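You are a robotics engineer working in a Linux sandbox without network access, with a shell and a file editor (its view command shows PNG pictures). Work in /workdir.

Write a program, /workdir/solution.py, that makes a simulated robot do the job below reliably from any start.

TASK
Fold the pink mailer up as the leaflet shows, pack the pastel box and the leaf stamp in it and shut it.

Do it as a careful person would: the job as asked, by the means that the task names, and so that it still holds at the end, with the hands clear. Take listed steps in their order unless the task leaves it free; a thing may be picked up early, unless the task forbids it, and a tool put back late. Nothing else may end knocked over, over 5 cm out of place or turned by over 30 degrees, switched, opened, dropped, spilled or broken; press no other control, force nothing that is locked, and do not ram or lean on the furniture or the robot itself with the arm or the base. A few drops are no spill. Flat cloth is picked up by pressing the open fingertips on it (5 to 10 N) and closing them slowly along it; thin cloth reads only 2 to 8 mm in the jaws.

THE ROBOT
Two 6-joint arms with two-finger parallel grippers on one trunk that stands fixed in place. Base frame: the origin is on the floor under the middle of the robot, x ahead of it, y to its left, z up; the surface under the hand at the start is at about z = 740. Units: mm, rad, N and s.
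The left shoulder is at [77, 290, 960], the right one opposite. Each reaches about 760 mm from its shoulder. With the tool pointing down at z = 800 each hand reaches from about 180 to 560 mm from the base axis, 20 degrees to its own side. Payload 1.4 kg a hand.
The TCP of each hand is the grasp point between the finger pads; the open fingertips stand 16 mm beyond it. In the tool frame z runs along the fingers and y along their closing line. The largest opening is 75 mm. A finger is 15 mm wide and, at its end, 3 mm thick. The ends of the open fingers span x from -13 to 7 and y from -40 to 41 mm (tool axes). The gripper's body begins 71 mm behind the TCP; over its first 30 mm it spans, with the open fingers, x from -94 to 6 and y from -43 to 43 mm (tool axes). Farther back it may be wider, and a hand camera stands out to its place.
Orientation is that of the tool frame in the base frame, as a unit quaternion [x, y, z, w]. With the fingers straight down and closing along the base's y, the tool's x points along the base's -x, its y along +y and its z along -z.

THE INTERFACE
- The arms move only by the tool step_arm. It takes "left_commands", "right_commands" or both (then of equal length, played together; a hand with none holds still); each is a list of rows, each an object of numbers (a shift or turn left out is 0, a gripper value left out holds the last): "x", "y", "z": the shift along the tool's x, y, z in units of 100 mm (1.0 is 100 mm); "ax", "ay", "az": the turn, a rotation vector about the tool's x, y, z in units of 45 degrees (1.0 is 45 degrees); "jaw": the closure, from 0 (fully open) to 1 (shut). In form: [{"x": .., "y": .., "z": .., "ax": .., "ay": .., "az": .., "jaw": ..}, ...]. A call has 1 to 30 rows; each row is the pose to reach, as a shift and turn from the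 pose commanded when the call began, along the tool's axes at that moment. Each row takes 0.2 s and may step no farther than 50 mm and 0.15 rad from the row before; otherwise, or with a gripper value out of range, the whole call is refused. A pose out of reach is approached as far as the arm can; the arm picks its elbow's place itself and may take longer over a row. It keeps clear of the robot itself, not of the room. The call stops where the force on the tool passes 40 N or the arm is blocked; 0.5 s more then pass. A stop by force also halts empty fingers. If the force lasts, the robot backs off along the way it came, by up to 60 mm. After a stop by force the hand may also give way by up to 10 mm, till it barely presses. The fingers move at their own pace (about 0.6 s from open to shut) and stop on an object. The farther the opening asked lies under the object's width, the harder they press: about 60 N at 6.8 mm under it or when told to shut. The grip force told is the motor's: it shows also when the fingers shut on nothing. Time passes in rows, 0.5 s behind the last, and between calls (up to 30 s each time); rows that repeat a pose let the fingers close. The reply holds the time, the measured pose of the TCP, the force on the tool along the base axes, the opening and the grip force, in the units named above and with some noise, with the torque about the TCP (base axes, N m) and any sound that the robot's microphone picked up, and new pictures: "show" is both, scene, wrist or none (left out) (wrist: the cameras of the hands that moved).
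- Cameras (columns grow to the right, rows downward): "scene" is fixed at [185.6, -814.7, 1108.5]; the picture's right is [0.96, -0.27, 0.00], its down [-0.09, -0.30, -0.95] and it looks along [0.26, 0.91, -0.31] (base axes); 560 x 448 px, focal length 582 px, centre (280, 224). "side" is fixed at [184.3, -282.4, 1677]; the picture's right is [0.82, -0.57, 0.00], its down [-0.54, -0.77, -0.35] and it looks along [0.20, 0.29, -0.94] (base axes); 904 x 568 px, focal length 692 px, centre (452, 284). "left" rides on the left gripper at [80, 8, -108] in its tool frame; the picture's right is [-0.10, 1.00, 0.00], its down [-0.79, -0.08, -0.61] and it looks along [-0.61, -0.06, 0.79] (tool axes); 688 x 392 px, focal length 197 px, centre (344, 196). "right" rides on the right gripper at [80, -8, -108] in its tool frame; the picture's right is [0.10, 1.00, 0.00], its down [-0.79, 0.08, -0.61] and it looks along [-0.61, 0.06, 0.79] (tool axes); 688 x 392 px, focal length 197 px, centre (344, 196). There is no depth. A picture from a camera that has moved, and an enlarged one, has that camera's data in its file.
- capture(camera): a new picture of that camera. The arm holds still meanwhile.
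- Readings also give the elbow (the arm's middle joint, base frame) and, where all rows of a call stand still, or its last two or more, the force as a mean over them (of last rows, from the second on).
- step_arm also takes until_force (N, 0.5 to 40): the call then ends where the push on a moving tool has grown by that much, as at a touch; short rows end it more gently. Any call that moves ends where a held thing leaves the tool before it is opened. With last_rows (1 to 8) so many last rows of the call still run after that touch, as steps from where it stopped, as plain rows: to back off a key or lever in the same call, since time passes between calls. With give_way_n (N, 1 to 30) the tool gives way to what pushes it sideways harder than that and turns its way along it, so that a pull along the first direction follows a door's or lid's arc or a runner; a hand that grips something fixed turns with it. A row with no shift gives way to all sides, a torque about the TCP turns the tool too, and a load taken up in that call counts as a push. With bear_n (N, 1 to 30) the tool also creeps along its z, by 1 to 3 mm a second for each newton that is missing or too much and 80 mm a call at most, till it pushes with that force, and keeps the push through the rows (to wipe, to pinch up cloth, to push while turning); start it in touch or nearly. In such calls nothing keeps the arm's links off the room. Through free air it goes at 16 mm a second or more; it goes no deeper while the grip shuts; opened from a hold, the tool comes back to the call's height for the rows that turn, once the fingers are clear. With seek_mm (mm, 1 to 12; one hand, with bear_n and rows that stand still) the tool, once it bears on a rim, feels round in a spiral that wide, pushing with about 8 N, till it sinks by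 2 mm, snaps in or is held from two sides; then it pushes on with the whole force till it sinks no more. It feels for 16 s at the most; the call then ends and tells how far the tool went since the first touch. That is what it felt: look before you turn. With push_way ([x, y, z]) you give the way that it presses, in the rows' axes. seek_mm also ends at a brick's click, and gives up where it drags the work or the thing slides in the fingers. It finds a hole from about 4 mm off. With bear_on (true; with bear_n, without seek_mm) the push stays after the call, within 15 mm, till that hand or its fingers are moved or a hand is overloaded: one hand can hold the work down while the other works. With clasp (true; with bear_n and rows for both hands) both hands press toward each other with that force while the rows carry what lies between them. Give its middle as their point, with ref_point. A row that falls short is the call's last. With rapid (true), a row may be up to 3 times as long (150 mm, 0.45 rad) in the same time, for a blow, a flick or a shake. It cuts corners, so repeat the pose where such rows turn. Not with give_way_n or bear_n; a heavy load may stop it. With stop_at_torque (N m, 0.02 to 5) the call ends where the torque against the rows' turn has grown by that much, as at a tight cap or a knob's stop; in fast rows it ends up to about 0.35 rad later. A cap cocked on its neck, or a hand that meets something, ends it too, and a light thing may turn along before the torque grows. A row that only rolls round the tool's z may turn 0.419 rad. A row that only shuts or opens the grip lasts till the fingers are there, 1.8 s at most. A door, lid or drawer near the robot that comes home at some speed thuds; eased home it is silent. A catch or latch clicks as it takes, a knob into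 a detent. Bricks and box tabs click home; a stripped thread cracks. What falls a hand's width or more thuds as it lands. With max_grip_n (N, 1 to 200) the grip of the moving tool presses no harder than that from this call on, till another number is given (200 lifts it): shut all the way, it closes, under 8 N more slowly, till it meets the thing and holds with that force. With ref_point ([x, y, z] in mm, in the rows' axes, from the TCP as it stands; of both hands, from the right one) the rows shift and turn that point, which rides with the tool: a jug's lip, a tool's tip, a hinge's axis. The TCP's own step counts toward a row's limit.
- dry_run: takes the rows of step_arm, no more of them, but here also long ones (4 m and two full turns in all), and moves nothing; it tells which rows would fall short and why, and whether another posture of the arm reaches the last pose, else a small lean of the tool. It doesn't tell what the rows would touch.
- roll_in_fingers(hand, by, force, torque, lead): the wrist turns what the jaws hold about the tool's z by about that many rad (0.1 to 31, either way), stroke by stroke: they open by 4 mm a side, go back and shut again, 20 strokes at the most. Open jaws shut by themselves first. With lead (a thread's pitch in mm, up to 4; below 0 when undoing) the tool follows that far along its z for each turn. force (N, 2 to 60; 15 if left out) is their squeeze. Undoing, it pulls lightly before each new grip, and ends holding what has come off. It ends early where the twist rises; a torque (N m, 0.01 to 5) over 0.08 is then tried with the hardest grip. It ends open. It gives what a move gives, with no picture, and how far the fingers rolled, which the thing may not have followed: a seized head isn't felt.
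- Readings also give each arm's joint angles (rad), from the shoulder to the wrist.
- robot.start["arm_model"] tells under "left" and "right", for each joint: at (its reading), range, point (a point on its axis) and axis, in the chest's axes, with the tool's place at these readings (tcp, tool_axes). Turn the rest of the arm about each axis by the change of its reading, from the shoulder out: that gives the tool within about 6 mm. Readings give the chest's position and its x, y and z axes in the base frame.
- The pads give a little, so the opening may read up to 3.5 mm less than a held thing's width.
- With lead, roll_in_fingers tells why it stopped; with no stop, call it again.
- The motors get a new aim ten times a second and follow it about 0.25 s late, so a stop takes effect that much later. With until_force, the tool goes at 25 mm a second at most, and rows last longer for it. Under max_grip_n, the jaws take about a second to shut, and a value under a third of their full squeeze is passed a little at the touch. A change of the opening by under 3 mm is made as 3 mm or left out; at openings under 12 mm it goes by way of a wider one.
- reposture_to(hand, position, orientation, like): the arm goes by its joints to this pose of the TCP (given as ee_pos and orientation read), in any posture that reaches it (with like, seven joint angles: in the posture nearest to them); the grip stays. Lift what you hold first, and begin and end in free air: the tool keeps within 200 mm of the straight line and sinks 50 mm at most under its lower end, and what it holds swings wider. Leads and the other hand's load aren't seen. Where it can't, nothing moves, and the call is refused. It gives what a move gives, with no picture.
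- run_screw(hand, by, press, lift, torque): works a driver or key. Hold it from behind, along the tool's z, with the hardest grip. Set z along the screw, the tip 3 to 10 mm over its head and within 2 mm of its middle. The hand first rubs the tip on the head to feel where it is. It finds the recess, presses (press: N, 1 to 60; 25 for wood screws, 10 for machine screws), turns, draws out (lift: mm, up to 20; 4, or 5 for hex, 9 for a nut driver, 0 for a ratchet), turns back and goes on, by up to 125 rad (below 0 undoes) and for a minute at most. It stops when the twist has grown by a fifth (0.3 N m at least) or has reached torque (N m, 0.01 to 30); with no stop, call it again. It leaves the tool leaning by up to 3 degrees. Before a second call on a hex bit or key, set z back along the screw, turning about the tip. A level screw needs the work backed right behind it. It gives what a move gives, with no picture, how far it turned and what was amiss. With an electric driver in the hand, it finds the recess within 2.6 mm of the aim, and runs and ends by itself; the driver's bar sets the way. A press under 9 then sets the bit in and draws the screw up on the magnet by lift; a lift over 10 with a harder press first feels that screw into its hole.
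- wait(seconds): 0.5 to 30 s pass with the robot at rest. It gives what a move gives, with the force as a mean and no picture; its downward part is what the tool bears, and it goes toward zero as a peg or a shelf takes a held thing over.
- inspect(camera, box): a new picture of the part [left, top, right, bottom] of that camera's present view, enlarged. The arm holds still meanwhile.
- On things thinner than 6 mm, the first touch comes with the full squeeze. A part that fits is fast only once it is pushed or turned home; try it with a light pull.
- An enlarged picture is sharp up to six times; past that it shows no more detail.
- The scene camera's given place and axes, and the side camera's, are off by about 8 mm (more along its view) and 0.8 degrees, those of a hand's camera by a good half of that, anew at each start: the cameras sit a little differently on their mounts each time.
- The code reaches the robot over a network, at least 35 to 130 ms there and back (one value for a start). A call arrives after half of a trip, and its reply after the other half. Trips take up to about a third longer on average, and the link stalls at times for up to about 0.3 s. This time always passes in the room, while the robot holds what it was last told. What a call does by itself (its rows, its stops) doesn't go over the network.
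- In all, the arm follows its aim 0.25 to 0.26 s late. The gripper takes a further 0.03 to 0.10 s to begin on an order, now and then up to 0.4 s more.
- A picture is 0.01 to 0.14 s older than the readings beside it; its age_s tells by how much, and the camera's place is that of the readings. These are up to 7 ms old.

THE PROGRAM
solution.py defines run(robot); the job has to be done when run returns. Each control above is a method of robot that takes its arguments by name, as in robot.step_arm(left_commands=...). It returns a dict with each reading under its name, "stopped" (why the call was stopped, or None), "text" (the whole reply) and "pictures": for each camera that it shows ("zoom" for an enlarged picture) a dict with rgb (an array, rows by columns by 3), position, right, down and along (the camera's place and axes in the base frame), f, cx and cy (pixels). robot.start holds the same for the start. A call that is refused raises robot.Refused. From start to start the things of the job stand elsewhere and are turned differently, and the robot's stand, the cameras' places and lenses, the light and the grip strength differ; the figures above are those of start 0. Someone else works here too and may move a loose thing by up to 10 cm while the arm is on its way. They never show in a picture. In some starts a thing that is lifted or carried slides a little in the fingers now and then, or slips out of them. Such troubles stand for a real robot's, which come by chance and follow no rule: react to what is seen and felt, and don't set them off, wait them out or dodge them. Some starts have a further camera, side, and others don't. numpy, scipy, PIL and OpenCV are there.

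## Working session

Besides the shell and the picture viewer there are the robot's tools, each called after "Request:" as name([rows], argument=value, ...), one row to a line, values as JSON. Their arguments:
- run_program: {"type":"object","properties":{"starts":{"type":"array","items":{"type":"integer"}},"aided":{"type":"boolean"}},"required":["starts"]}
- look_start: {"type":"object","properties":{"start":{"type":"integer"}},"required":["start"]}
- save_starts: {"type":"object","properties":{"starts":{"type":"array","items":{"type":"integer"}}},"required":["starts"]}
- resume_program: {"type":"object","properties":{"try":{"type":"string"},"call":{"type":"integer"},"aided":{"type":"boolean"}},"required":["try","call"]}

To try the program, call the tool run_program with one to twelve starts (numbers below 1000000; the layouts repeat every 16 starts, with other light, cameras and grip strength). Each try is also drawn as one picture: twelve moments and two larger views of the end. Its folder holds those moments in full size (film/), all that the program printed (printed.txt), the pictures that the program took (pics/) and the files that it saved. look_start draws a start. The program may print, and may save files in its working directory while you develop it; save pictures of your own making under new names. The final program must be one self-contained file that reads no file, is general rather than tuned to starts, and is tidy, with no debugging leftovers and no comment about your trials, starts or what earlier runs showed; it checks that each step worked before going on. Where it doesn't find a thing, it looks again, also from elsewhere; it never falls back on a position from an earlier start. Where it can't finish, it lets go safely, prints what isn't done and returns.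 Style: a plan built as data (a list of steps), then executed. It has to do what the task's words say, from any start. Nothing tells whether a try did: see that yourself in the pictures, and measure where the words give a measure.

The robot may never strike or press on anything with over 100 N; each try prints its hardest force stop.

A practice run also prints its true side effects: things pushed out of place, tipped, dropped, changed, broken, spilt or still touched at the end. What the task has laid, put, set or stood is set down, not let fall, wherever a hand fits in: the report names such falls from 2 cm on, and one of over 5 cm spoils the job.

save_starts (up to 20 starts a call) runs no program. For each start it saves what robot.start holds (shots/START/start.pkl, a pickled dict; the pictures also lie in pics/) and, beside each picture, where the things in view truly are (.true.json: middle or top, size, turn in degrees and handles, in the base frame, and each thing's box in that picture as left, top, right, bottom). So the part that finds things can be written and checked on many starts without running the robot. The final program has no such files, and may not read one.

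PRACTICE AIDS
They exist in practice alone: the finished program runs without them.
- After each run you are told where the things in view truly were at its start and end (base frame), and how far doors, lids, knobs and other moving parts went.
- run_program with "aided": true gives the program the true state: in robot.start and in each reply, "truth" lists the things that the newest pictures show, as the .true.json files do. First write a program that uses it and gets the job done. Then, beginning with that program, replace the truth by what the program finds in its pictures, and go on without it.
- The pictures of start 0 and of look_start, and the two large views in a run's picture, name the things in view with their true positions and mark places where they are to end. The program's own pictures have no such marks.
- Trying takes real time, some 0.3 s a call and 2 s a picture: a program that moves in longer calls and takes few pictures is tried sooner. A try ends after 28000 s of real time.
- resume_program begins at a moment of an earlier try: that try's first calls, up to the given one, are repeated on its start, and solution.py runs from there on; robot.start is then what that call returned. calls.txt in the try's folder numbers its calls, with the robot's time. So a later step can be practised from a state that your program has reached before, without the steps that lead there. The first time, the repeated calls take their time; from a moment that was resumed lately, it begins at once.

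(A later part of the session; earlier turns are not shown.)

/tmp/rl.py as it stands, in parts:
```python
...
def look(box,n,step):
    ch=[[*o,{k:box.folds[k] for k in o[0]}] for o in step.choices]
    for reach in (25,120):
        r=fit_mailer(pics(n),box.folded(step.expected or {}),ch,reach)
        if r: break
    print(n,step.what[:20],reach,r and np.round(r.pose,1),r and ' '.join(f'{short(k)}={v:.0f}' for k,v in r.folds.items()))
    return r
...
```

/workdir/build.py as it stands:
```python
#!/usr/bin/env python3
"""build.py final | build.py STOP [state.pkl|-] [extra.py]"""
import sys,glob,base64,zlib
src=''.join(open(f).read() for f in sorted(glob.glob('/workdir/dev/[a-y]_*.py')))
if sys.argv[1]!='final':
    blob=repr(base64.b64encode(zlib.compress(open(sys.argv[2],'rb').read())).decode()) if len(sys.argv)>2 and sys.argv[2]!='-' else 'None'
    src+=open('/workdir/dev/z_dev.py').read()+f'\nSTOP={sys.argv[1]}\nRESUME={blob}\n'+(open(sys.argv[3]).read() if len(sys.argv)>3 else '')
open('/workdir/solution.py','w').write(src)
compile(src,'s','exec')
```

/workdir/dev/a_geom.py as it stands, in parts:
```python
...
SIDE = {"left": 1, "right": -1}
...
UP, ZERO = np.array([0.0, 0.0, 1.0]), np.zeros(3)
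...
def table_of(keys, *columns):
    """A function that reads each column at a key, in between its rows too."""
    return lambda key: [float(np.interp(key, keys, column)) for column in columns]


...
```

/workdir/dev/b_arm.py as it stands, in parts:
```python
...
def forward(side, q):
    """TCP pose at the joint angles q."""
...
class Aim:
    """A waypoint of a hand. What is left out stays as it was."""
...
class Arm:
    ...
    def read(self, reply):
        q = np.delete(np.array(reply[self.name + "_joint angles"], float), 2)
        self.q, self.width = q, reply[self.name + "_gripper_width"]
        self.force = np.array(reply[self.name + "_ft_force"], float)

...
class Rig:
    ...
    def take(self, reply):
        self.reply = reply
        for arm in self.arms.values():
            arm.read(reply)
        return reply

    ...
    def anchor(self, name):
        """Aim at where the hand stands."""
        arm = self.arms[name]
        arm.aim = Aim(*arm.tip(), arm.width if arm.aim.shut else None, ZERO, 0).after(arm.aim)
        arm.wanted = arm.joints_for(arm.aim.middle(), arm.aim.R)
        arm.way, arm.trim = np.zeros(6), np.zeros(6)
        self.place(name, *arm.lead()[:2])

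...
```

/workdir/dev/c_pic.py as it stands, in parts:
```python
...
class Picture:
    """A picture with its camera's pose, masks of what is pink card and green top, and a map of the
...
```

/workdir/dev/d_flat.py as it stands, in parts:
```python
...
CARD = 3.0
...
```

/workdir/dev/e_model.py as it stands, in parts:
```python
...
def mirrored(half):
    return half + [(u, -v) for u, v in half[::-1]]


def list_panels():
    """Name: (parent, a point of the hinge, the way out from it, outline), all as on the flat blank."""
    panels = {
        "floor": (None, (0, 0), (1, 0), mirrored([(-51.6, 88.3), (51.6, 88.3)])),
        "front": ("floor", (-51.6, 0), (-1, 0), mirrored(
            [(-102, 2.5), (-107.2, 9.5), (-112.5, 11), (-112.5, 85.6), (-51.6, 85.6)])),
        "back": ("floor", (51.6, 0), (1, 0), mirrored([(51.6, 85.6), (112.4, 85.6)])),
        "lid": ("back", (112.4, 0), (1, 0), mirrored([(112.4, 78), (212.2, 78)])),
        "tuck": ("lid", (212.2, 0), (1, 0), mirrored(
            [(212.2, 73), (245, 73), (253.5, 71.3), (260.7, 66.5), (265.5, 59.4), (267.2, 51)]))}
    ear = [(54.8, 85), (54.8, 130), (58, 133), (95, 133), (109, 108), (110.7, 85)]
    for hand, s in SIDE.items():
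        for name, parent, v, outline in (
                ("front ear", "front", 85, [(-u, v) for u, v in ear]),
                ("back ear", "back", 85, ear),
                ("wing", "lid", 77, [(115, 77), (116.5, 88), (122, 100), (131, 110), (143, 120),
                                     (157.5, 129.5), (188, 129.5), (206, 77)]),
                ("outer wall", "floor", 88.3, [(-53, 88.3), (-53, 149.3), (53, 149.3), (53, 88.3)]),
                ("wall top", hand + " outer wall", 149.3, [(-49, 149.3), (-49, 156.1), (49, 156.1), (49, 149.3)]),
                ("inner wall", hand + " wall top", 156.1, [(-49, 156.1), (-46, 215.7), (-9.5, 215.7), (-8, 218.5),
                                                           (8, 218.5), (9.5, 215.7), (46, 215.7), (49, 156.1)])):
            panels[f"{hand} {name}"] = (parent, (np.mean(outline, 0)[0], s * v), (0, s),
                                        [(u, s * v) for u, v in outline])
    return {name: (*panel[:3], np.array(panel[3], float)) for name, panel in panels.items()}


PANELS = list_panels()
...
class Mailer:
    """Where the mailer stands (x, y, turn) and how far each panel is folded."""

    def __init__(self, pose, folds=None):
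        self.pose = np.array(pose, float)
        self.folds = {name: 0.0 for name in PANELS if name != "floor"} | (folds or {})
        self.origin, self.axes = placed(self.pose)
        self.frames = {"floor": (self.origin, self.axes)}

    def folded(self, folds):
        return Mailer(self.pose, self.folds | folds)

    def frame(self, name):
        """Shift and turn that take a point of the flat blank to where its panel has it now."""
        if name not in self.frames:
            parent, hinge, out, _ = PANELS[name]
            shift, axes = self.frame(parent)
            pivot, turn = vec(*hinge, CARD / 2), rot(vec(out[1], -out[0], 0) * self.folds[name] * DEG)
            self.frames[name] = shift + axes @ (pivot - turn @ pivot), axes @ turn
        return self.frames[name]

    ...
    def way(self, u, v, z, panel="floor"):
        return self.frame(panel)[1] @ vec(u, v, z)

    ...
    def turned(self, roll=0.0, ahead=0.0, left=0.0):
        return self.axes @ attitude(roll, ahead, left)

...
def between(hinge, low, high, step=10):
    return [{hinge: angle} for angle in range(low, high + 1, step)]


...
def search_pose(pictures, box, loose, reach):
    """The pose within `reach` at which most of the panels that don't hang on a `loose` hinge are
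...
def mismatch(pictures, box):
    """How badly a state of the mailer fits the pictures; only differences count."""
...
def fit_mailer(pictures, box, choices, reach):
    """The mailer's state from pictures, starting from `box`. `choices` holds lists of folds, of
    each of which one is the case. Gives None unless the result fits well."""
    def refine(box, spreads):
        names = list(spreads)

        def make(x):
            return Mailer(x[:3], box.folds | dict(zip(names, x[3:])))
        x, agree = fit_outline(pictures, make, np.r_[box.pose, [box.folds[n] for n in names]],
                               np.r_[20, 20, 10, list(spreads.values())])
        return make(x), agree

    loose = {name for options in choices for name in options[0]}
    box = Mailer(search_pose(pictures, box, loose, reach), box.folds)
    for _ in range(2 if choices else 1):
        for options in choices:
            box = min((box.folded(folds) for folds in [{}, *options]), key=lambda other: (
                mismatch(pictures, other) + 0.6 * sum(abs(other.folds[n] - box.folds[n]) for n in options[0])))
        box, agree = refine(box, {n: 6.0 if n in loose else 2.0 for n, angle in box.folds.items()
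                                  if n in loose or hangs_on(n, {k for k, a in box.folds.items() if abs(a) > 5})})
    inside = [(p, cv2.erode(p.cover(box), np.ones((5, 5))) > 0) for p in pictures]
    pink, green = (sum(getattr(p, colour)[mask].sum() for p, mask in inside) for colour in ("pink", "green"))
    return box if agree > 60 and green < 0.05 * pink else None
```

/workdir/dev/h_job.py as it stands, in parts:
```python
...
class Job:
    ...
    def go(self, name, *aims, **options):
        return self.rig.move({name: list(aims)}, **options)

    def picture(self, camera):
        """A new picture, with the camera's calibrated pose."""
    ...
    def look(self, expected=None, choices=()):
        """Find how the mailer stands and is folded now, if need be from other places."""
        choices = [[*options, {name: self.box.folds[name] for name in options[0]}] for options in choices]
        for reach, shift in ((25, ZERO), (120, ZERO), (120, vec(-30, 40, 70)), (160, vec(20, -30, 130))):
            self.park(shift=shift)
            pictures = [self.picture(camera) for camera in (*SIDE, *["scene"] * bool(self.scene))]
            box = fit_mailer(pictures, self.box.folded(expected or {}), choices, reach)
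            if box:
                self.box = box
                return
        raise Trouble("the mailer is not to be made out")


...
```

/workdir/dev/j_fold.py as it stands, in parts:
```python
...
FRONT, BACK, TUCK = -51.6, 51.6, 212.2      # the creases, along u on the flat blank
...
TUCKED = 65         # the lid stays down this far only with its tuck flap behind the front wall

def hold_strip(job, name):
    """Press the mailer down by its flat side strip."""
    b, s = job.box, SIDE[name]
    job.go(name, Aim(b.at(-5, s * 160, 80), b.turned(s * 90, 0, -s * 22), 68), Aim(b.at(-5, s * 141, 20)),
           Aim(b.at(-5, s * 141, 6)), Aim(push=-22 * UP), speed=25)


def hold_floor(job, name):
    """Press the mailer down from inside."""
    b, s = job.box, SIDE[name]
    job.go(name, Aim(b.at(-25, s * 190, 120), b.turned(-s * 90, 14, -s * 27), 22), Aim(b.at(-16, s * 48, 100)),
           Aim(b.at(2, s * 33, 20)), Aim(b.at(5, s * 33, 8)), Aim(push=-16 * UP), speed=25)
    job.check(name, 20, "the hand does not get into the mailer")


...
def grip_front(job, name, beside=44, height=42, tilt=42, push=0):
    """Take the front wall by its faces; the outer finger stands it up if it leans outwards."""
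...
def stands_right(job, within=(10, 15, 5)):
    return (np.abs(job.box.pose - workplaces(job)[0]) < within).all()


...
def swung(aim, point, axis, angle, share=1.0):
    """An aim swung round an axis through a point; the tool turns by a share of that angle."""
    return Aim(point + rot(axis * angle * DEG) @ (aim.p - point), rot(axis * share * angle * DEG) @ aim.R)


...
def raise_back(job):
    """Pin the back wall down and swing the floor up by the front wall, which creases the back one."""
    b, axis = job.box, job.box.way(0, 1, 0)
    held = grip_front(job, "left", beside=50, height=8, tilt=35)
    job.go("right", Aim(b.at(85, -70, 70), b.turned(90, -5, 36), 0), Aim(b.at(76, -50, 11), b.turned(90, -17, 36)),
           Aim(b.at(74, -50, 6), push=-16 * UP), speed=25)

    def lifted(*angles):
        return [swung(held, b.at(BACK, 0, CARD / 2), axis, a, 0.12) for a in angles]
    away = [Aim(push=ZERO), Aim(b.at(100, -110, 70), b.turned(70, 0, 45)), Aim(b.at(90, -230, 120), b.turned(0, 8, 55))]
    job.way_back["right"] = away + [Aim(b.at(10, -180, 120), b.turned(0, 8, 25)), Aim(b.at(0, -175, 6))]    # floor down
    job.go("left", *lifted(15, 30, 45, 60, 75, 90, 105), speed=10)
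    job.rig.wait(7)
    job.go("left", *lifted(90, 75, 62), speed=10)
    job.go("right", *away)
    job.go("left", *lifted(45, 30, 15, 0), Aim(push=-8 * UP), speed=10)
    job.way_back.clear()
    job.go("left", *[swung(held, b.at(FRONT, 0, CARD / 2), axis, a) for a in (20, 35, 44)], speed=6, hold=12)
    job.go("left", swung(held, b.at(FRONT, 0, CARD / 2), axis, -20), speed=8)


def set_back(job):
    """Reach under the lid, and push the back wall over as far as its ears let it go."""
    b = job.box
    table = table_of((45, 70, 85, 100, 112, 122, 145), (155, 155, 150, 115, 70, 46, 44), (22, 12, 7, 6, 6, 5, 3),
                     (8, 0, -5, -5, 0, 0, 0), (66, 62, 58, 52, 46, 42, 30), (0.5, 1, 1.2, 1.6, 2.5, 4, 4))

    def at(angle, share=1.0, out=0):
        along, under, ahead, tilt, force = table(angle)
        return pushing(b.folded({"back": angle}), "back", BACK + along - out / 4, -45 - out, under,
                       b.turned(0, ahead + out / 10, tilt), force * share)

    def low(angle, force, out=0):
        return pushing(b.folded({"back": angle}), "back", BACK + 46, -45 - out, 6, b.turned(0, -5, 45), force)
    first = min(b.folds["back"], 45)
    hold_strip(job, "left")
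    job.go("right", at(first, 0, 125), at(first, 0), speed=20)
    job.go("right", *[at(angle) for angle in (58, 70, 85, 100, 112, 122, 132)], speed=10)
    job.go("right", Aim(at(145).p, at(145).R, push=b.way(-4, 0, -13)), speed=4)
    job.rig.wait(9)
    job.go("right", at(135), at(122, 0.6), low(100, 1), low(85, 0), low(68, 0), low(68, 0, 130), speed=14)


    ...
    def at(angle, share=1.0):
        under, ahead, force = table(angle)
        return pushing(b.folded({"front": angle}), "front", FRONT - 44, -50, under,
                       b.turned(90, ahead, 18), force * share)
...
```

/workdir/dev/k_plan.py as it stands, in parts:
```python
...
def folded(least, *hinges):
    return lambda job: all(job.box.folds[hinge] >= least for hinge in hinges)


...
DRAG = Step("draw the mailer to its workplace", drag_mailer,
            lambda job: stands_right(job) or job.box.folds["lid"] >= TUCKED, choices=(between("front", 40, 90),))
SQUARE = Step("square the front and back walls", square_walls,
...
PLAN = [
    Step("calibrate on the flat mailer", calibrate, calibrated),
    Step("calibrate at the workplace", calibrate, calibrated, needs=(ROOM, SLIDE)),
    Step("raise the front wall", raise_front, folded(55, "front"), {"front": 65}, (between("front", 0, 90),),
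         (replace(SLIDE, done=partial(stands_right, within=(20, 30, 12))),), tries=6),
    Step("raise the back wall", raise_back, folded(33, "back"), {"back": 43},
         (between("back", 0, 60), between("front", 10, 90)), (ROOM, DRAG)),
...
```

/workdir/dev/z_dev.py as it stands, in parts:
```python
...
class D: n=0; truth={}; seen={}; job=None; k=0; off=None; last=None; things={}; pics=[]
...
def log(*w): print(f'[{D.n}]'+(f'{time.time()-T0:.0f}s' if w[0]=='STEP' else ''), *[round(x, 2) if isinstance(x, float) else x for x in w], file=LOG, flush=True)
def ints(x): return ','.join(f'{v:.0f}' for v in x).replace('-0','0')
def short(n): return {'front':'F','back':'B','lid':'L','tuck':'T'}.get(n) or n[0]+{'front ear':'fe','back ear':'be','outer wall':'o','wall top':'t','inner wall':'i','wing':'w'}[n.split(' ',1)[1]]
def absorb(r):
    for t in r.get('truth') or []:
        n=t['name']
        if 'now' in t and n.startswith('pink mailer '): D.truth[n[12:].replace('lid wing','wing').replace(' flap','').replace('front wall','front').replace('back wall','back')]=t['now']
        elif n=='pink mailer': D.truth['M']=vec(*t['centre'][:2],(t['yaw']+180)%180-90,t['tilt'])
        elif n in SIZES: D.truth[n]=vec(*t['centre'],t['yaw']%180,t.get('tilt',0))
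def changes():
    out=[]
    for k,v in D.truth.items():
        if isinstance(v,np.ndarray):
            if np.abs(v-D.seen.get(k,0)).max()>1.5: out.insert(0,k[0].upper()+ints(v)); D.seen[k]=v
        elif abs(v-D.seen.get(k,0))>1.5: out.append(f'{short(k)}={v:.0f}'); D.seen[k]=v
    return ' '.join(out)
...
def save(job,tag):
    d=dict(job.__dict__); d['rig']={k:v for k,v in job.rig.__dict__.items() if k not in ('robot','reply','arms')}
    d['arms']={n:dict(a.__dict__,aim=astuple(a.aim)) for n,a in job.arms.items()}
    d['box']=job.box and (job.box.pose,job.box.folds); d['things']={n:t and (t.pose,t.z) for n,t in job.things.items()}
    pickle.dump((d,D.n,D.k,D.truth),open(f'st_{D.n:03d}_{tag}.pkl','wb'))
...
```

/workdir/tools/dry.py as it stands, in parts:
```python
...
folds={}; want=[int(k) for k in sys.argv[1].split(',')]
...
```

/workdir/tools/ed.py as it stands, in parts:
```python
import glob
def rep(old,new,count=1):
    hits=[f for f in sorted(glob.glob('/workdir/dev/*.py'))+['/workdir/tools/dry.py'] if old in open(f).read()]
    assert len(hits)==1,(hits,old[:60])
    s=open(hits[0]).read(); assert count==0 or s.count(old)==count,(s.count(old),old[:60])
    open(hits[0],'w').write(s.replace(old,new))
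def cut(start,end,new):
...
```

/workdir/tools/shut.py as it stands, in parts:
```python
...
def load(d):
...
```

```bash
cd /workdir; cat > /tmp/e1.py <<'E'
import sys; sys.path.insert(0,'/workdir/tools')
from ed import *
rep('''        "floor": (None, (0, 0), (1, 0), mirrored(''','''        "floor": (None, (51.6, 0), (-1, 0), mirrored(''')
rep('''    """Where the mailer stands (x, y, turn) and how far each panel is folded."""
''','''    """Where the mailer stands (x, y, turn) and how far each panel is folded. The floor's own fold
    is how far it is tipped up from the table, round the back crease."""
''')
rep('''{name: 0.0 for name in PANELS if name != "floor"} | (folds or {})''','''dict.fromkeys(PANELS, 0.0) | (folds or {})''')
rep('''self.frames = {"floor": (self.origin, self.axes)}''','''self.frames = {None: (self.origin, self.axes)}''')
rep('''    def frame(self, name):
''','''    def level(self):
        return self.folded({"floor": 0.0})

    def frame(self, name):
''')
rep('''box = Mailer(search_pose(pictures, box, loose, reach), box.folds)''','''box = Mailer(search_pose(pictures, box, loose - {"floor"}, reach), box.folds)''')
rep('''    return box if agree > 60 and green < 0.05 * pink else None
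''','''    return box if agree > 60 and green < 0.05 * pink else None


def fit_tipped(pictures, box, reach):
    """The same for a mailer that rests on its half-raised back wall, with its floor in the air."""
    if box.folds["back"] < 60 and box.folds["front"] > 20:
        states = [{"floor": angle, "back": angle} for angle in range(5, 61, 5)]
        fits = [fit_mailer(pictures, box.folded(start), [states, between("front", 10, 90)], reach)
                for start in states[2::3]]
        return min(filter(None, fits), key=partial(mismatch, pictures), default=None)
''')
rep('''            box = fit_mailer(pictures, self.box.folded(expected or {}), choices, reach)
''','''            box = (fit_mailer(pictures, self.box.level().folded(expected or {}), choices, reach)
                   or fit_tipped(pictures, self.box, reach))
''')
cut('def hold_strip(job, name):','def hold_floor(','''def hold_strip(job, name):
    """Press the mailer down by its flat side strip. If it is tipped up, shut fingers first set it level."""
    b, s = job.box.level(), SIDE[name]
    R = b.turned(s * 90, 0, -s * 22)
    if job.box.folds["floor"]:
        job.go(name, Aim(b.at(5, s * 190, 130), R, 0), Aim(b.at(5, s * 170, 75)), speed=25)
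        job.go(name, Aim(b.at(-5, s * 160, 12)), Aim(gap=68), Aim(), Aim(), Aim(b.at(-5, s * 141, 8)), speed=8)
        job.box = b
    else:
        job.go(name, Aim(b.at(-5, s * 160, 80), R, 68), Aim(b.at(-5, s * 141, 20)), speed=25)
    job.go(name, Aim(b.at(-5, s * 141, 6)), Aim(push=-22 * UP), speed=25)


''')
rep('''    b, axis = job.box, job.box.way(0, 1, 0)
    held = grip_front(job, "left", beside=50, height=8, tilt=35)
''','''    b, axis = job.box.level(), job.box.way(0, 1, 0)
    held = grip_front(job, "left", beside=50, height=8, tilt=35)
    held = swung(held, b.at(BACK, 0, CARD / 2), axis, -job.box.folds["floor"], 0)
''')
rep('''ears let it go."""
    b = job.box
    table = table_of((45, 70''','''ears let it go."""
    b = job.box.level()
    table = table_of((45, 70''')
rep('''            lambda job: stands_right(job) or job.box.folds["lid"] >= TUCKED, choices=(between("front", 40, 90),))''',
'''            lambda job: stands_right(job) or job.box.folds["lid"] >= TUCKED or job.box.folds["floor"],
            choices=(between("front", 40, 90),))''')
rep('''folded(33, "back")''','''folded(26, "back")''')
rep("""{'front':'F','back':'B',""","""{'floor':'FL','front':'F','back':'B',""")
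E
python3 /tmp/e1.py; sed -n 1,20p dev/a_geom.py
cat > /tmp/t1.py <<'E'
import sys,glob,json,pickle,time,os
os.chdir('/tmp')
src=''.join(open(f).read() for f in sorted(glob.glob('/workdir/dev/[a-z]_*.py')))
exec(src)
blob=base64.b64encode(zlib.compress(open('/workdir/runs/107_start290/st_227_k3.pkl','rb').read()))
job=D.job=load(None,blob)
def pic(n,cam):
    d=json.load(open(f'/workdir/runs/106_start290/pics/{n}_{cam}.json')); d['rgb']=np.array(Image.open(f'/workdir/runs/106_start290/pics/{n}_{cam}.png').convert('RGB'))
    job.rig.call=lambda *a,**k:{'pictures':{cam:d}}
    return job.picture(cam)
print(job.box.pose,job.box.folds['front'])
for a,b,c in ((249,250,251),(267,268,269),(270,271,272),(275,276,277),(280,281,282)):
    P=[pic(a,'left'),pic(b,'right'),pic(c,'scene')]
    for reach in (25,120):
        t=time.time()
        r=_fit(P,job.box.folded({'back':43}),[between('back',0,60),between('front',10,90)],reach)
        fit_mailer=_fit
        q=fit_tipped(P,job.box,reach)
        print(a,reach,*[x and (x.pose,{k:round(v) for k,v in x.folds.items() if abs(v)>2},round(mismatch(P,x))) for x in (r,q)],round(time.time()-t))
E
python3 /tmp/t1.py
```

```text
"""Fold the pink mailer up, pack the pastel box and the leaf stamp in it, and shut it.

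The hands' cameras are first calibrated on the known outline of the flat mailer. From then on a
model of the mailer, fitted to new pictures after every step, tells where it stands and how far each
crease is folded. PLAN, at the end, lists the steps in the leaflet's order, each with its check.
"""
import math
import re
from contextlib import suppress
from dataclasses import astuple, dataclass, replace
from functools import partial

import cv2
import numpy as np
from scipy.optimize import least_squares
from scipy.spatial.transform import Rotation

# ----------------------------------------------------------------------------------------------
# Geometry (mm; angles in degrees unless they are joint angles)
# ----------------------------------------------------------------------------------------------
[350.8   3.4  -1.5] 73.0609505964859
249 25 (array([354.3,   4.1,  -2.2]), {'front': 72}, -54366) (array([354.7,   4.1,  -2.3]), {'front': 73}, -54455) 6
249 120 (array([354.3,   4.2,  -2.2]), {'front': 72}, -54384) (array([354.7,   4.1,  -2.3]), {'front': 73}, -54457) 5
267 25 None (array([344.8,  13.7,  -5.7]), {'floor': 32, 'front': 65, 'back': 32}, -41575) 6
267 120 None (array([344.8,  13.7,  -5.8]), {'floor': 32, 'front': 65, 'back': 32}, -41574) 6
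270 25 None (array([344.9,  13.7,  -5.8]), {'floor': 32, 'front': 66, 'back': 32}, -41588) 6
270 120 None (array([344.7,  13.6,  -5.8]), {'floor': 32, 'front': 66, 'back': 32}, -41609) 7
275 25 None (array([345.9,  12.6,  -5.8]), {'floor': 31, 'front': 67, 'back': 31}, -45651) 6
275 120 None (array([345.9,  12.5,  -5.9]), {'floor': 31, 'front': 67, 'back': 31}, -45659) 7
280 25 None (array([345.8,  12.4,  -5.7]), {'floor': 32, 'front': 67, 'back': 32}, -65950) 6
280 120 None (array([345.9,  12.4,  -5.7]), {'floor': 32, 'front': 67, 'back': 32}, -65957) 6
```

```bash
cd /workdir; cat > /tmp/e2.py <<'E'
import sys; sys.path.insert(0,'/workdir/tools')
from ed import *
rep('''        return min(filter(None, fits), key=partial(mismatch, pictures), default=None)
''','''        fits = [fit for fit in fits if fit and fit.folds["floor"] > 4]
        return min(fits, key=partial(mismatch, pictures), default=None)
''')
E
python3 /tmp/e2.py
cat > /tmp/x1.py <<'E'
SNAP={'hold_strip':['scene'],'set_back':['scene']}
_load=load
def load(robot,blob):
    job=D.job=_load(robot,blob)
    job.rig.take(robot.start); absorb(robot.start)
    for n in SIDE: job.arms[n].sent=forward(job.arms[n].side,job.arms[n].q); job.rig.anchor(n)
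    job.look(PLAN[3].expected,PLAN[3].choices); log('DONE3',PLAN[3].done(job),job.box.folds['floor'],changes())
    D.k=4
    return job
E
./build.py 5 runs/107_start290/st_227_k3.pkl /tmp/x1.py
```

```text
(no output)
```

Request:
resume_program(try="106_start290", call=233, aided=true)

```text
start 290: the program ran to its end; ended at 596 s after 60 calls; force stops 0; side effects: none; picture: runs/108_start290/film.png
truly, at the start (base frame, mm): pink mailer middle [435.0, -46.0, 741.0], turned -65.0 degrees; pastel box middle [500.0, 301.0, 749.0], turned -116.0 degrees; pink mailer inside top [439.0, -45.0, 743.0], turned -65.0 degrees; leaf stamp middle [542.0, -297.0, 749.0], turned -4.0 degrees; pink mailer left inner wall middle [358.0, 123.0, 741.0], turned to -0.0 degrees (shut 90.0, open 0.0); pink mailer left wall top middle [371.0, 93.0, 741.0], turned to -0.0 degrees (shut 90.0, open 0.0); pink mailer left outer wall middle [385.0, 62.0, 741.0], turned to -0.0 degrees (shut 90.0, open 0.0); pink mailer left front ear middle [317.0, 18.0, 741.0], turned to -0.0 degrees (shut 90.0, open 0.0); pink mailer left back ear middle [463.0, 85.0, 741.0], turned to 0.0 degrees (shut 90.0, open 0.0); pink mailer front wall middle [361.0, -80.0, 741.0], turned to 0.0 degrees (shut 90.0, open 0.0); pink mailer left lid wing middle [541.0, 111.0, 741.0], turned to 0.0 degrees (shut 90.0, open 0.0); pink mailer back wall middle [510.0, -12.0, 741.0], turned to -0.0 degrees (shut 90.0, open 0.0); pink mailer lid middle [583.0, 21.0, 741.0], turned to -0.0 degrees (shut 90.0, open 0.0); yellow t-shirt middle [522.0, -573.0, 762.0], its own corners (two of the hem, then the upper outer ends) [[471.0, -580.0, 745.0], [490.0, -571.0, 742.0], [560.0, -630.0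, 741.0], [438.0, -495.0, 741.0]], the middle of its top edge [570.0, -529.0, 742.0], 22% lying open; pink mailer right front ear middle [406.0, -178.0, 741.0], turned to -0.0 degrees (shut 90.0, open 0.0); pink mailer right outer wall middle [485.0, -155.0, 741.0], turned to -0.0 degrees (shut 90.0, open 0.0)
truly, at the end (base frame, mm): pink mailer middle [392.0, -6.0, 742.0], turned -91.0 degrees; pastel box middle [517.0, 301.0, 749.0], turned -90.0 degrees; pink mailer inside top [396.0, -6.0, 743.0], turned -91.0 degrees; leaf stamp middle [542.0, -297.0, 749.0], turned -4.0 degrees; pink mailer right lid wing middle [447.0, -107.0, 852.0], turned to 1.0 degrees (shut 90.0, open 0.0); pink mailer left lid wing middle [451.0, 92.0, 852.0], turned to 1.0 degrees (shut 90.0, open 0.0); pink mailer right inner wall middle [388.0, -192.0, 742.0], turned to -0.1 degrees (shut 90.0, open 0.0); pink mailer left inner wall middle [396.0, 180.0, 742.0], turned to -0.0 degrees (shut 90.0, open 0.0); pink mailer right front ear middle [333.0, -112.0, 770.0], turned to -12.6 degrees (shut 90.0, open 0.0); pink mailer right wall top middle [389.0, -159.0, 742.0], turned to 0.1 degrees (shut 90.0, open 0.0); pink mailer left front ear middle [337.0, 102.0, 770.0], turned to -12.6 degrees (shut 90.0, open 0.0); pink mailer left wall top middle [396.0, 147.0, 742.0], turned to 1.3 degrees (shut 90.0, open 0.0); pink mailer right outer wall middle [390.0, -125.0, 742.0], turned to 0.0 degrees (shut 90.0, open 0.0); pink mailer left outer wall middle [395.0, 113.0, 742.0], turned to -0.0 degrees (shut 90.0, open 0.0); pink mailer right back ear middle [451.0, -114.0, 770.0], turned to -20.0 degrees (shut 90.0, open 0.0); pink mailer left back ear middle [457.0, 98.0, 770.0], turned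 to -25.4 degrees (shut 90.0, open 0.0)
truly, parts that move: pink mailer left inner wall turns from 90 (shut) to 0 (open) degrees: -0 at the start, -0 to -0 on the way, -0 at the end; pink mailer left wall top turns from 90 (shut) to 0 (open) degrees: -0 at the start, -0.1 to 2.5 on the way, 1.3 at the end; pink mailer left outer wall turns from 90 (shut) to 0 (open) degrees: -0 at the start, -0.2 to 3.3 on the way, -0 at the end; pink mailer left front ear turns from 90 (shut) to 0 (open) degrees: -0 at the start, -28.1 to 0.1 on the way, -12.6 at the end; pink mailer left back ear turns from 90 (shut) to 0 (open) degrees: 0 at the start, -54.9 to 3.1 on the way, -25.4 at the end; pink mailer front wall turns from 90 (shut) to 0 (open) degrees: 0 at the start, 0 to 148.7 on the way, 88.3 at the end; pink mailer left lid wing turns from 90 (shut) to 0 (open) degrees: 0 at the start, 0 to 2.3 on the way, 1 at the end; pink mailer back wall turns from 90 (shut) to 0 (open) degrees: -0 at the start, -0.3 to 155.7 on the way, 87.2 at the end
```

```bash
cd /workdir; cp old/final_106.py solution.py; cut -c1-200 runs/108_start290/log.txt; ls runs/108_start290/*.jpg; python3 -c "
from PIL import Image
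import glob
fs=sorted(glob.glob('runs/108_start290/s*.jpg'))[:6]
o=Image.new('RGB',(1350,720))
for k,f in enumerate(fs): o.paste(Image.open(f).resize((450,360)),((k%3)*450,(k//3)*360))
o.save('/tmp/v.png')"
```

```text
[232] LOOK failed 25
[232] LOOK 344,14,-6 err [-7.9  5.8  0.2] F=66-1 B=0+32 2s
[232] LOOK 344,14,-6 err [-7.9  5.9  0.3] F=66-1 B=0+32 2s
[232] LOOK 344,14,-6 err [-7.9  5.9  0.2] F=66-1 B=0+32 2s
[232] LOOK 344,14,-6 err [-7.8  5.9  0.2] F=66-1 B=0+32 2s
[232] DONE3 True 32.04 L542,-297,749,176,0 P517,301,749,90,0 M352,8,-6,32 F=66
[232]335s STEP 4 set the back wall upright
[233]   hold_strip 5  | L 5,170,75 m 0,0,0 f 0,0,0
[236]   hold_strip 6 M344,8,-6,0 B=31 | L -7,140,8 m -2,-1,0 f 0,0,0 w68.2
[239]   hold_strip 10  | L -9,144,1 m -4,3,-5 f 0,0,-20 w68.1 F22
[242]   set_back 15 B=33 | R 195,-46,65 m 0,-1,0 f 0,0,0
[246]   set_back 16 lt=2 lbe=-3 B=137 rbe=-2 | R 14,-46,43 m -12,-1,5 f -1,1,-5
[249]   set_back 17 lbe=-10 B=142 rbe=-9 | R 10,-47,37 m -9,-2,7 f -3,3,-19 F19
[253]   set_back 19 lbe=-26 B=92 rbe=-20 | R 75,-174,42 m -1,1,0 f 0,0,0
[257]   let_go 7  | L -8,139,14 m -3,-2,0 f 0,0,0 w68.2
[261] LOOK 343,14,-6 err [-0.8  5.6  1.1] B=92-0 L=-1+0 lbe=-26-1 rbe=-20-1 2s
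[261]392s STEP 5 draw the mailer to its workplace
[262]   grip_front 7  | L -64,44,26 m 0,0,1 f 0,0,0 w49.8
[263]   grip_front 8 F=90 B=88 | L -52,44,24 m -1,0,-1 f 0,0,-1 w2.1
[264]   drag_mailer 7 M391,-6,-1,1 | L -7,29,26 m 3,0,1 f 0,0,-1 w2.1
[265]   let_go 4 F=79 | L -49,44,26 m 3,0,1 f 0,0,-1 w24.1
[270] LOOK 392,0,-1 err [0.3 6.  0.4] F=79-2 2s
[270]410s STEP 5 set the front wall upright
[271]   hold_strip 9 F=76 | L -7,141,20 m -2,0,0 f 0,0,-1 w67.5
[274]   hold_strip 10  | L -10,144,0 m -5,3,-6 f 0,0,-20 w67.3 F24
[277]   set_front 11  | R -92,-52,22 m -1,-2,-2 f 0,0,1
[278]   set_front 12 F=130 | R -22,-48,39 m 4,2,1 f 3,0,-3
[279]   set_front 13 lfe=-8 F=142 rfe=-7 | R -16,-50,31 m 2,0,1 f 5,0,-16 F19
[281]   set_front 15 lfe=-13 F=88 rfe=-13 | R -75,-50,40 m 0,0,1 f 0,0,0
[283]   let_go 7  | L -8,139,14 m -3,-2,0 f 0,1,1 w67.5
[287] LOOK 393,0,0 err [0.9 6.  0.6] F=88-0 B=87+0 lfe=-13+0 rfe=-13+0 2s
[287] END ok 112s
[287] FINAL M392,-6,-1,0 P517,301,749,90,0 L542,-297,749,176,0 li=-0 lt=1 lo=-0 lfe=-13 lbe=-25 F=88 lw=1 B=87 L=-0 rfe=-13 ro=0 ri=-0 rt=0 T=0 rbe=-20 rw=1
runs/108_start290/s235_hold_strip5s.jpg
runs/108_start290/s238_hold_strip6s.jpg
runs/108_start290/s241_hold_strip10s.jpg
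runs/108_start290/s244_set_back15s.jpg
runs/108_start290/s248_set_back16s.jpg
runs/108_start290/s251_set_back17s.jpg
runs/108_start290/s255_set_back19s.jpg
runs/108_start290/s273_hold_strip9s.jpg
runs/108_start290/s276_hold_strip10s.jpg
```

View /tmp/v.png

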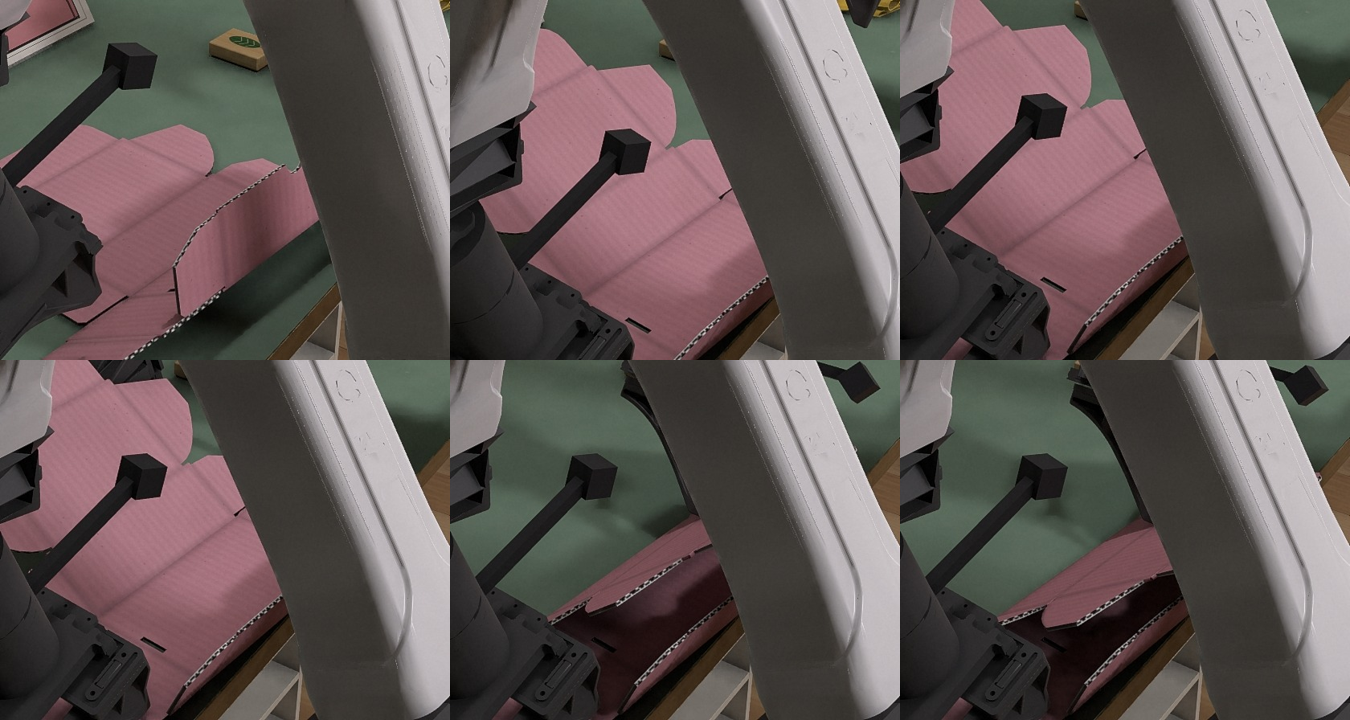

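```bash
cd /workdir; sed -e 's/D.k=4/D.k=3/' -e "s/^SNAP=.*/SNAP={}/" /tmp/x1.py > /tmp/x2.py; ./build.py 3 runs/107_start290/st_227_k3.pkl /tmp/x2.py
```

```text
(no output)
```

Request:
resume_program(try="106_start290", call=233, aided=true)

```text
start 290: the program ran to its end; ended at 536 s after 21 calls; force stops 0; side effects: none; picture: runs/109_start290/film.png
truly, at the start (base frame, mm): pink mailer middle [435.0, -46.0, 741.0], turned -65.0 degrees; pastel box middle [500.0, 301.0, 749.0], turned -116.0 degrees; pink mailer inside top [439.0, -45.0, 743.0], turned -65.0 degrees; leaf stamp middle [542.0, -297.0, 749.0], turned -4.0 degrees; pink mailer left inner wall middle [358.0, 123.0, 741.0], turned to -0.0 degrees (shut 90.0, open 0.0); pink mailer left wall top middle [371.0, 93.0, 741.0], turned to -0.0 degrees (shut 90.0, open 0.0); pink mailer left outer wall middle [385.0, 62.0, 741.0], turned to -0.0 degrees (shut 90.0, open 0.0); pink mailer left front ear middle [317.0, 18.0, 741.0], turned to -0.0 degrees (shut 90.0, open 0.0); pink mailer left back ear middle [463.0, 85.0, 741.0], turned to 0.0 degrees (shut 90.0, open 0.0); pink mailer front wall middle [361.0, -80.0, 741.0], turned to 0.0 degrees (shut 90.0, open 0.0); pink mailer left lid wing middle [541.0, 111.0, 741.0], turned to 0.0 degrees (shut 90.0, open 0.0); pink mailer back wall middle [510.0, -12.0, 741.0], turned to -0.0 degrees (shut 90.0, open 0.0); pink mailer lid middle [583.0, 21.0, 741.0], turned to -0.0 degrees (shut 90.0, open 0.0); yellow t-shirt middle [522.0, -573.0, 762.0], its own corners (two of the hem, then the upper outer ends) [[471.0, -580.0, 745.0], [490.0, -571.0, 742.0], [560.0, -630.0, 741.0], [438.0, -495.0, 741.0]], the middle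 of its top edge [570.0, -529.0, 742.0], 22% lying open; pink mailer right front ear middle [406.0, -178.0, 741.0], turned to -0.0 degrees (shut 90.0, open 0.0); pink mailer right outer wall middle [485.0, -155.0, 741.0], turned to -0.0 degrees (shut 90.0, open 0.0)
truly, at the end (base frame, mm): pink mailer middle [346.0, 8.0, 741.0], turned -96.0 degrees; pastel box middle [517.0, 301.0, 749.0], turned -90.0 degrees; pink mailer inside top [350.0, 8.0, 743.0], turned -96.0 degrees; leaf stamp middle [542.0, -297.0, 749.0], turned -4.0 degrees; pink mailer right inner wall middle [326.0, -176.0, 742.0], turned to -0.0 degrees (shut 90.0, open 0.0); pink mailer left front ear middle [296.0, 122.0, 769.0], turned to -1.2 degrees (shut 90.0, open 0.0); pink mailer left inner wall middle [367.0, 193.0, 743.0], turned to -0.0 degrees (shut 90.0, open 0.0); pink mailer right wall top middle [330.0, -144.0, 742.0], turned to 0.1 degrees (shut 90.0, open 0.0); pink mailer left wall top middle [363.0, 160.0, 742.0], turned to 0.2 degrees (shut 90.0, open 0.0); pink mailer right front ear middle [274.0, -92.0, 769.0], turned to 0.3 degrees (shut 90.0, open 0.0); pink mailer right outer wall middle [333.0, -110.0, 742.0], turned to 0.0 degrees (shut 90.0, open 0.0); pink mailer left outer wall middle [359.0, 127.0, 742.0], turned to 0.7 degrees (shut 90.0, open 0.0); pink mailer right back ear middle [409.0, -107.0, 759.0], turned to 0.4 degrees (shut 90.0, open 0.0); pink mailer right lid wing middle [475.0, -106.0, 808.0], turned to 1.0 degrees (shut 90.0, open 0.0); pink mailer left back ear middle [432.0, 107.0, 759.0], turned to 1.1 degrees (shut 90.0, open 0.0); pink mailer left lid wing middle [497.0, 92.0, 808.0], turned to -0.1 degrees (shut 90.0, open 0.0)
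truly, parts that move: pink mailer left inner wall turns from 90 (shut) to 0 (open) degrees: -0 at the start, -0 to -0 on the way, -0 at the end; pink mailer left wall top turns from 90 (shut) to 0 (open) degrees: -0 at the start, -0 to 0.2 on the way, 0.2 at the end; pink mailer left outer wall turns from 90 (shut) to 0 (open) degrees: -0 at the start, -0 to 0.9 on the way, 0.7 at the end; pink mailer left front ear turns from 90 (shut) to 0 (open) degrees: -0 at the start, -1.3 to -0 on the way, -1.2 at the end; pink mailer left back ear turns from 90 (shut) to 0 (open) degrees: 0 at the start, 0 to 1.1 on the way, 1.1 at the end; pink mailer front wall turns from 90 (shut) to 0 (open) degrees: 0 at the start, 0 to 131.5 on the way, 69.5 at the end; pink mailer left lid wing turns from 90 (shut) to 0 (open) degrees: 0 at the start, -0.1 to 0 on the way, -0.1 at the end; pink mailer back wall turns from 90 (shut) to 0 (open) degrees: -0 at the start, -0 to 86.8 on the way, 36.8 at the end
```

```bash
cd /workdir; cp old/final_106.py solution.py; cut -c1-200 runs/109_start290/log.txt
```

```text
[232] LOOK failed 25
[232] LOOK 344,14,-6 err [-7.8  6.   0.3] F=66-1 B=0+32 2s
[232] LOOK 344,14,-6 err [-7.9  6.   0.3] F=66-1 B=0+32 2s
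[232] LOOK 344,14,-6 err [-8.1  5.9  0.3] F=66-1 B=0+32 2s
[232] LOOK 344,14,-6 err [-7.9  6.   0.3] F=66-1 B=0+32 2s
[232] DONE3 True 32.15 L542,-297,749,176,0 P517,301,749,90,0 M352,8,-6,32 F=66
[232]15s STEP 3 raise the back wall
[233]   grip_front 7 B=31 | L -44,50,68 m -1,0,-1 f 0,0,0 w51.4
[234]   grip_front 8 M357,7,-7,30 F=60 | L -32,50,61 m 1,0,-1 f 0,0,0 w2.2
[235]   raise_back 5 ro=3 | R 74,-54,5 m 0,-4,-1 f 0,1,-15 F19
[236]   raise_back 12 M398,3,-7,87 F=22 B=87 | L 58,49,110 m -27,-1,11 f 4,-1,-3 w2.2
[238]   raise_back 14 M374,6,-7,58 F=40 B=58 | L 6,50,96 m -3,0,0 f 1,0,-1 w2.2
[239]   raise_back 15 M376,6,-7,55 F=43 B=54 | R 88,-228,121 m -2,2,1 f 0,-1,1
[240]   raise_back 16 M347,8,-7,0 F=89 B=42 | L -48,51,8 m 3,1,0 f -1,0,-7 w2.2
[241]   raise_back 18 F=132 B=37 | L -43,49,7 m 4,-1,1 f 0,0,-7 w2.2
[242]   raise_back 19 F=70 | L -53,51,9 m 1,1,1 f 1,-1,-11 w2.2
[243]   park 11 ro=0 | R -7,-201,132 m -2,1,2 f 0,-1,1
[244]   let_go 4  | L -53,49,10 m 1,-1,2 f 0,0,-1 w24.1
[248] LOOK 346,13,-6 err [-0.4  5.1  0.5] F=70+0 B=37-1 2s
[248] END ok 59s
[248] FINAL M346,8,-6,0 P517,301,749,90,0 L542,-297,749,176,0 li=-0 lt=0 lo=1 lfe=-1 lbe=1 F=70 lw=-0 B=37 L=0 rfe=0 ro=0 ri=-0 rt=0 T=-0 rbe=0 rw=1
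```

```bash
cd /workdir; cat > /tmp/e3.py <<'E'
import sys; sys.path.insert(0,'/workdir/tools')
from ed import *
cut('def hold_strip(job, name):','def hold_floor(','''def hold_strip(job, name):
    """Press the mailer down by its flat side strip. If it is tipped up, shut fingers first set it level."""
    b, s = job.box.level(), SIDE[name]
    R = b.turned(s * 90, 0, -s * 22)
    approach = [Aim(b.at(-5, s * 160, 80), R, 68), Aim(b.at(-5, s * 141, 20))]
    if job.box.folds["floor"]:
        job.go(name, Aim(b.at(5, s * 190, 130), R, 0), Aim(b.at(5, s * 170, 75)), speed=25)
        job.go(name, Aim(b.at(-5, s * 160, 12)), Aim(gap=68), Aim(), Aim(), Aim(b.at(-5, s * 141, 8)), speed=8)
        job.box, approach = b, []
    job.go(name, *approach, Aim(b.at(-5, s * 141, 6)), Aim(push=-22 * UP), speed=25)


''')
rep('''            box = (fit_mailer(pictures, self.box.level().folded(expected or {}), choices, reach)
                   or fit_tipped(pictures, self.box, reach))
''','''            box = fit_mailer(pictures, self.box.level().folded(expected or {}), choices, reach)
            if not box and reach > 100:
                box = fit_tipped(pictures, self.box, reach)
''')
E
python3 /tmp/e3.py
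cat > /tmp/t2.py <<'E'
import sys,glob,json,pickle,time,os
os.environ['OMP_NUM_THREADS']='1'; os.environ['OPENBLAS_NUM_THREADS']='1'
os.chdir('/tmp')
src=''.join(open(f).read() for f in sorted(glob.glob('/workdir/dev/[a-y]_*.py')))
exec(src)
import io,random
from PIL import Image
from multiprocessing import Pool
cv2.setNumThreads(1)
fs=sorted(glob.glob('/workdir/runs/0[6-9]*/look_*.pkl')); random.seed(1); random.shuffle(fs)
pick=[]
for f in fs:
    d=pickle.load(open(f,'rb'))
    if d['got'] and d['got'][1]['front']>20 and d['got'][1]['back']<60: pick.append(f)
    if len(pick)>=24: break
def one(f):
    d=pickle.load(open(f,'rb'))
    P=[Picture(dict(p,rgb=np.array(Image.open(io.BytesIO(p['png'])).convert('RGB'))),p['cast'],p['camera']) for p in d['pics']]
    g=Mailer(*d['got'])
    n=fit_mailer(P,Mailer(*d['box']),d['choices'],d['reach'])
    q=fit_tipped(P,g,120)
    return f[14:],round(g.folds['front']),round(g.folds['back']),n and np.abs(n.pose-g.pose).max().round(1),q and ({k:round(v) for k,v in q.folds.items() if abs(v)>3},round(mismatch(P,q)-mismatch(P,g)))
with Pool(min(os.cpu_count(),8)) as p:
    for r in p.map(one,pick): print(*r)
E
time timeout 200 python3 /tmp/t2.py
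```

```text
080_start51/look_239.pkl 69 0 0.0 None
079_start34/look_226.pkl 72 0 0.0 ({'floor': 20, 'front': 46, 'back': 24, 'right outer wall': -6}, 10705)
093_start227/look_223.pkl 73 0 0.0 None
093_start245/look_254.pkl 67 0 0.0 None
079_start35/look_221.pkl 70 0 0.0 None
093_start244/look_224.pkl 72 43 0.0 None
097_start259/look_234.pkl 69 0 0.0 None
082_start111/look_233.pkl 70 39 0.0 None
077_start8/look_228.pkl 68 38 0.0 None
078_start21/look_198.pkl 71 0 0.0 None
097_start257/look_201.pkl 73 0 0.0 None
089_start185/look_198.pkl 71 0 0.0 None
080_start53/look_232.pkl 69 0 0.0 ({'floor': 30, 'front': 38, 'back': 38}, 11410)
093_start244/look_208.pkl 74 0 0.0 None
082_start113/look_222.pkl 46 45 0.0 None
093_start238/look_223.pkl 72 0 0.0 None
080_start50/look_215.pkl 67 44 0.0 None
079_start40/look_224.pkl 71 0 0.0 None
085_start147/look_235.pkl 73 0 0.0 None
078_start28/look_192.pkl 69 43 0.0 None
074_start6/look_235.pkl 68 38 0.0 None
088_start167/look_212.pkl 69 43 0.0 None
097_start251/look_235.pkl 67 40 0.0 None
089_start165/look_241.pkl 67 46 0.0 None
real	1m30.543s
user	2m44.203s
sys	0m1.822s
```

```bash
cd /workdir; cat > /tmp/e4.py <<'E'
import sys; sys.path.insert(0,'/workdir/tools')
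from ed import *
cut('def fit_tipped(',None,'''def fit_tipped(pictures, box, reach):
    """The same for a mailer that may rest on its half-raised back wall, with its floor in the air."""
    if box.folds["back"] < 60 and box.folds["front"] > 20:
        states = [{"floor": angle, "back": angle} for angle in range(0, 61, 5)]
        fits = [fit_mailer(pictures, box.folded(start), [states, between("front", 10, 90)], reach)
                for start in states[::3]]
        best = min(filter(None, fits), key=partial(mismatch, pictures), default=None)
        return best.level() if best and best.folds["floor"] < 4 else best


''')
E
tail -c 300 dev/e_model.py | cat -A | tail -5; python3 /tmp/e4.py
sed -i 's#^with Pool.*#pick=["/workdir/runs/079_start34/look_226.pkl","/workdir/runs/080_start53/look_232.pkl","/workdir/runs/093_start244/look_224.pkl","/workdir/runs/108_start290/look_232.pkl"]\n&#' /tmp/t2.py; timeout 200 python3 /tmp/t2.py
./build.py final; awk 'length>120' solution.py; diff old/final_106.py solution.py; python3 -m pyflakes solution.py 2>/dev/null; cp solution.py old/final_110.py; rm -rf old/v110; cp -r dev old/v110
```

```text
                for start in states[2::3]]$
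        fits = [fit for fit in fits if fit and fit.folds["floor"] > 4]$
        return min(fits, key=partial(mismatch, pictures), default=None)$
$
$
079_start34/look_226.pkl 72 0 0.0 ({'front': 72}, -20)
080_start53/look_232.pkl 69 0 0.0 ({'front': 69}, -73)
093_start244/look_224.pkl 72 43 0.0 ({'front': 72, 'back': 5}, 18178)
108_start290/look_232.pkl 65 33 0.0 ({'floor': 32, 'front': 65, 'back': 33}, 5)
740c740
<         "floor": (None, (0, 0), (1, 0), mirrored([(-51.6, 88.3), (51.6, 88.3)])),
---
>         "floor": (None, (51.6, 0), (-1, 0), mirrored([(-51.6, 88.3), (51.6, 88.3)])),
789c789,790
<     """Where the mailer stands (x, y, turn) and how far each panel is folded."""
---
>     """Where the mailer stands (x, y, turn) and how far each panel is folded. The floor's own fold
>     is how far it is tipped up from the table, round the back crease."""
793c794
<         self.folds = {name: 0.0 for name in PANELS if name != "floor"} | (folds or {})
---
>         self.folds = dict.fromkeys(PANELS, 0.0) | (folds or {})
795c796
<         self.frames = {"floor": (self.origin, self.axes)}
---
>         self.frames = {None: (self.origin, self.axes)}
799a801,803
>     def level(self):
>         return self.folded({"floor": 0.0})
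> 
904c908
<     box = Mailer(search_pose(pictures, box, loose, reach), box.folds)
---
>     box = Mailer(search_pose(pictures, box, loose - {"floor"}, reach), box.folds)
915a920,929
> def fit_tipped(pictures, box, reach):
>     """The same for a mailer that may rest on its half-raised back wall, with its floor in the air."""
>     if box.folds["back"] < 60 and box.folds["front"] > 20:
>         states = [{"floor": angle, "back": angle} for angle in range(0, 61, 5)]
>         fits = [fit_mailer(pictures, box.folded(start), [states, between("front", 10, 90)], reach)
>                 for start in states[::3]]
>         best = min(filter(None, fits), key=partial(mismatch, pictures), default=None)
>         return best.level() if best and best.folds["floor"] < 4 else best
> 
> 
1123c1137,1139
<             box = fit_mailer(pictures, self.box.folded(expected or {}), choices, reach)
---
>             box = fit_mailer(pictures, self.box.level().folded(expected or {}), choices, reach)
>             if not box and reach > 100:
>                 box = fit_tipped(pictures, self.box, reach)
1465,1468c1481,1489
<     """Press the mailer down by its flat side strip."""
<     b, s = job.box, SIDE[name]
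<     job.go(name, Aim(b.at(-5, s * 160, 80), b.turned(s * 90, 0, -s * 22), 68), Aim(b.at(-5, s * 141, 20)),
<            Aim(b.at(-5, s * 141, 6)), Aim(push=-22 * UP), speed=25)
---
>     """Press the mailer down by its flat side strip. If it is tipped up, shut fingers first set it level."""
>     b, s = job.box.level(), SIDE[name]
>     R = b.turned(s * 90, 0, -s * 22)
>     approach = [Aim(b.at(-5, s * 160, 80), R, 68), Aim(b.at(-5, s * 141, 20))]
>     if job.box.folds["floor"]:
>         job.go(name, Aim(b.at(5, s * 190, 130), R, 0), Aim(b.at(5, s * 170, 75)), speed=25)
>         job.go(name, Aim(b.at(-5, s * 160, 12)), Aim(gap=68), Aim(), Aim(), Aim(b.at(-5, s * 141, 8)), speed=8)
>         job.box, approach = b, []
>     job.go(name, *approach, Aim(b.at(-5, s * 141, 6)), Aim(push=-22 * UP), speed=25)
1583c1604
<     b, axis = job.box, job.box.way(0, 1, 0)
---
>     b, axis = job.box.level(), job.box.way(0, 1, 0)
1584a1606
>     held = swung(held, b.at(BACK, 0, CARD / 2), axis, -job.box.folds["floor"], 0)
1604c1626
<     b = job.box
---
>     b = job.box.level()
1949c1971,1972
<             lambda job: stands_right(job) or job.box.folds["lid"] >= TUCKED, choices=(between("front", 40, 90),))
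---
>             lambda job: stands_right(job) or job.box.folds["lid"] >= TUCKED or job.box.folds["floor"],
>             choices=(between("front", 40, 90),))
1985c2008
<     Step("raise the back wall", raise_back, folded(33, "back"), {"back": 43},
---
>     Step("raise the back wall", raise_back, folded(26, "back"), {"back": 43},
```

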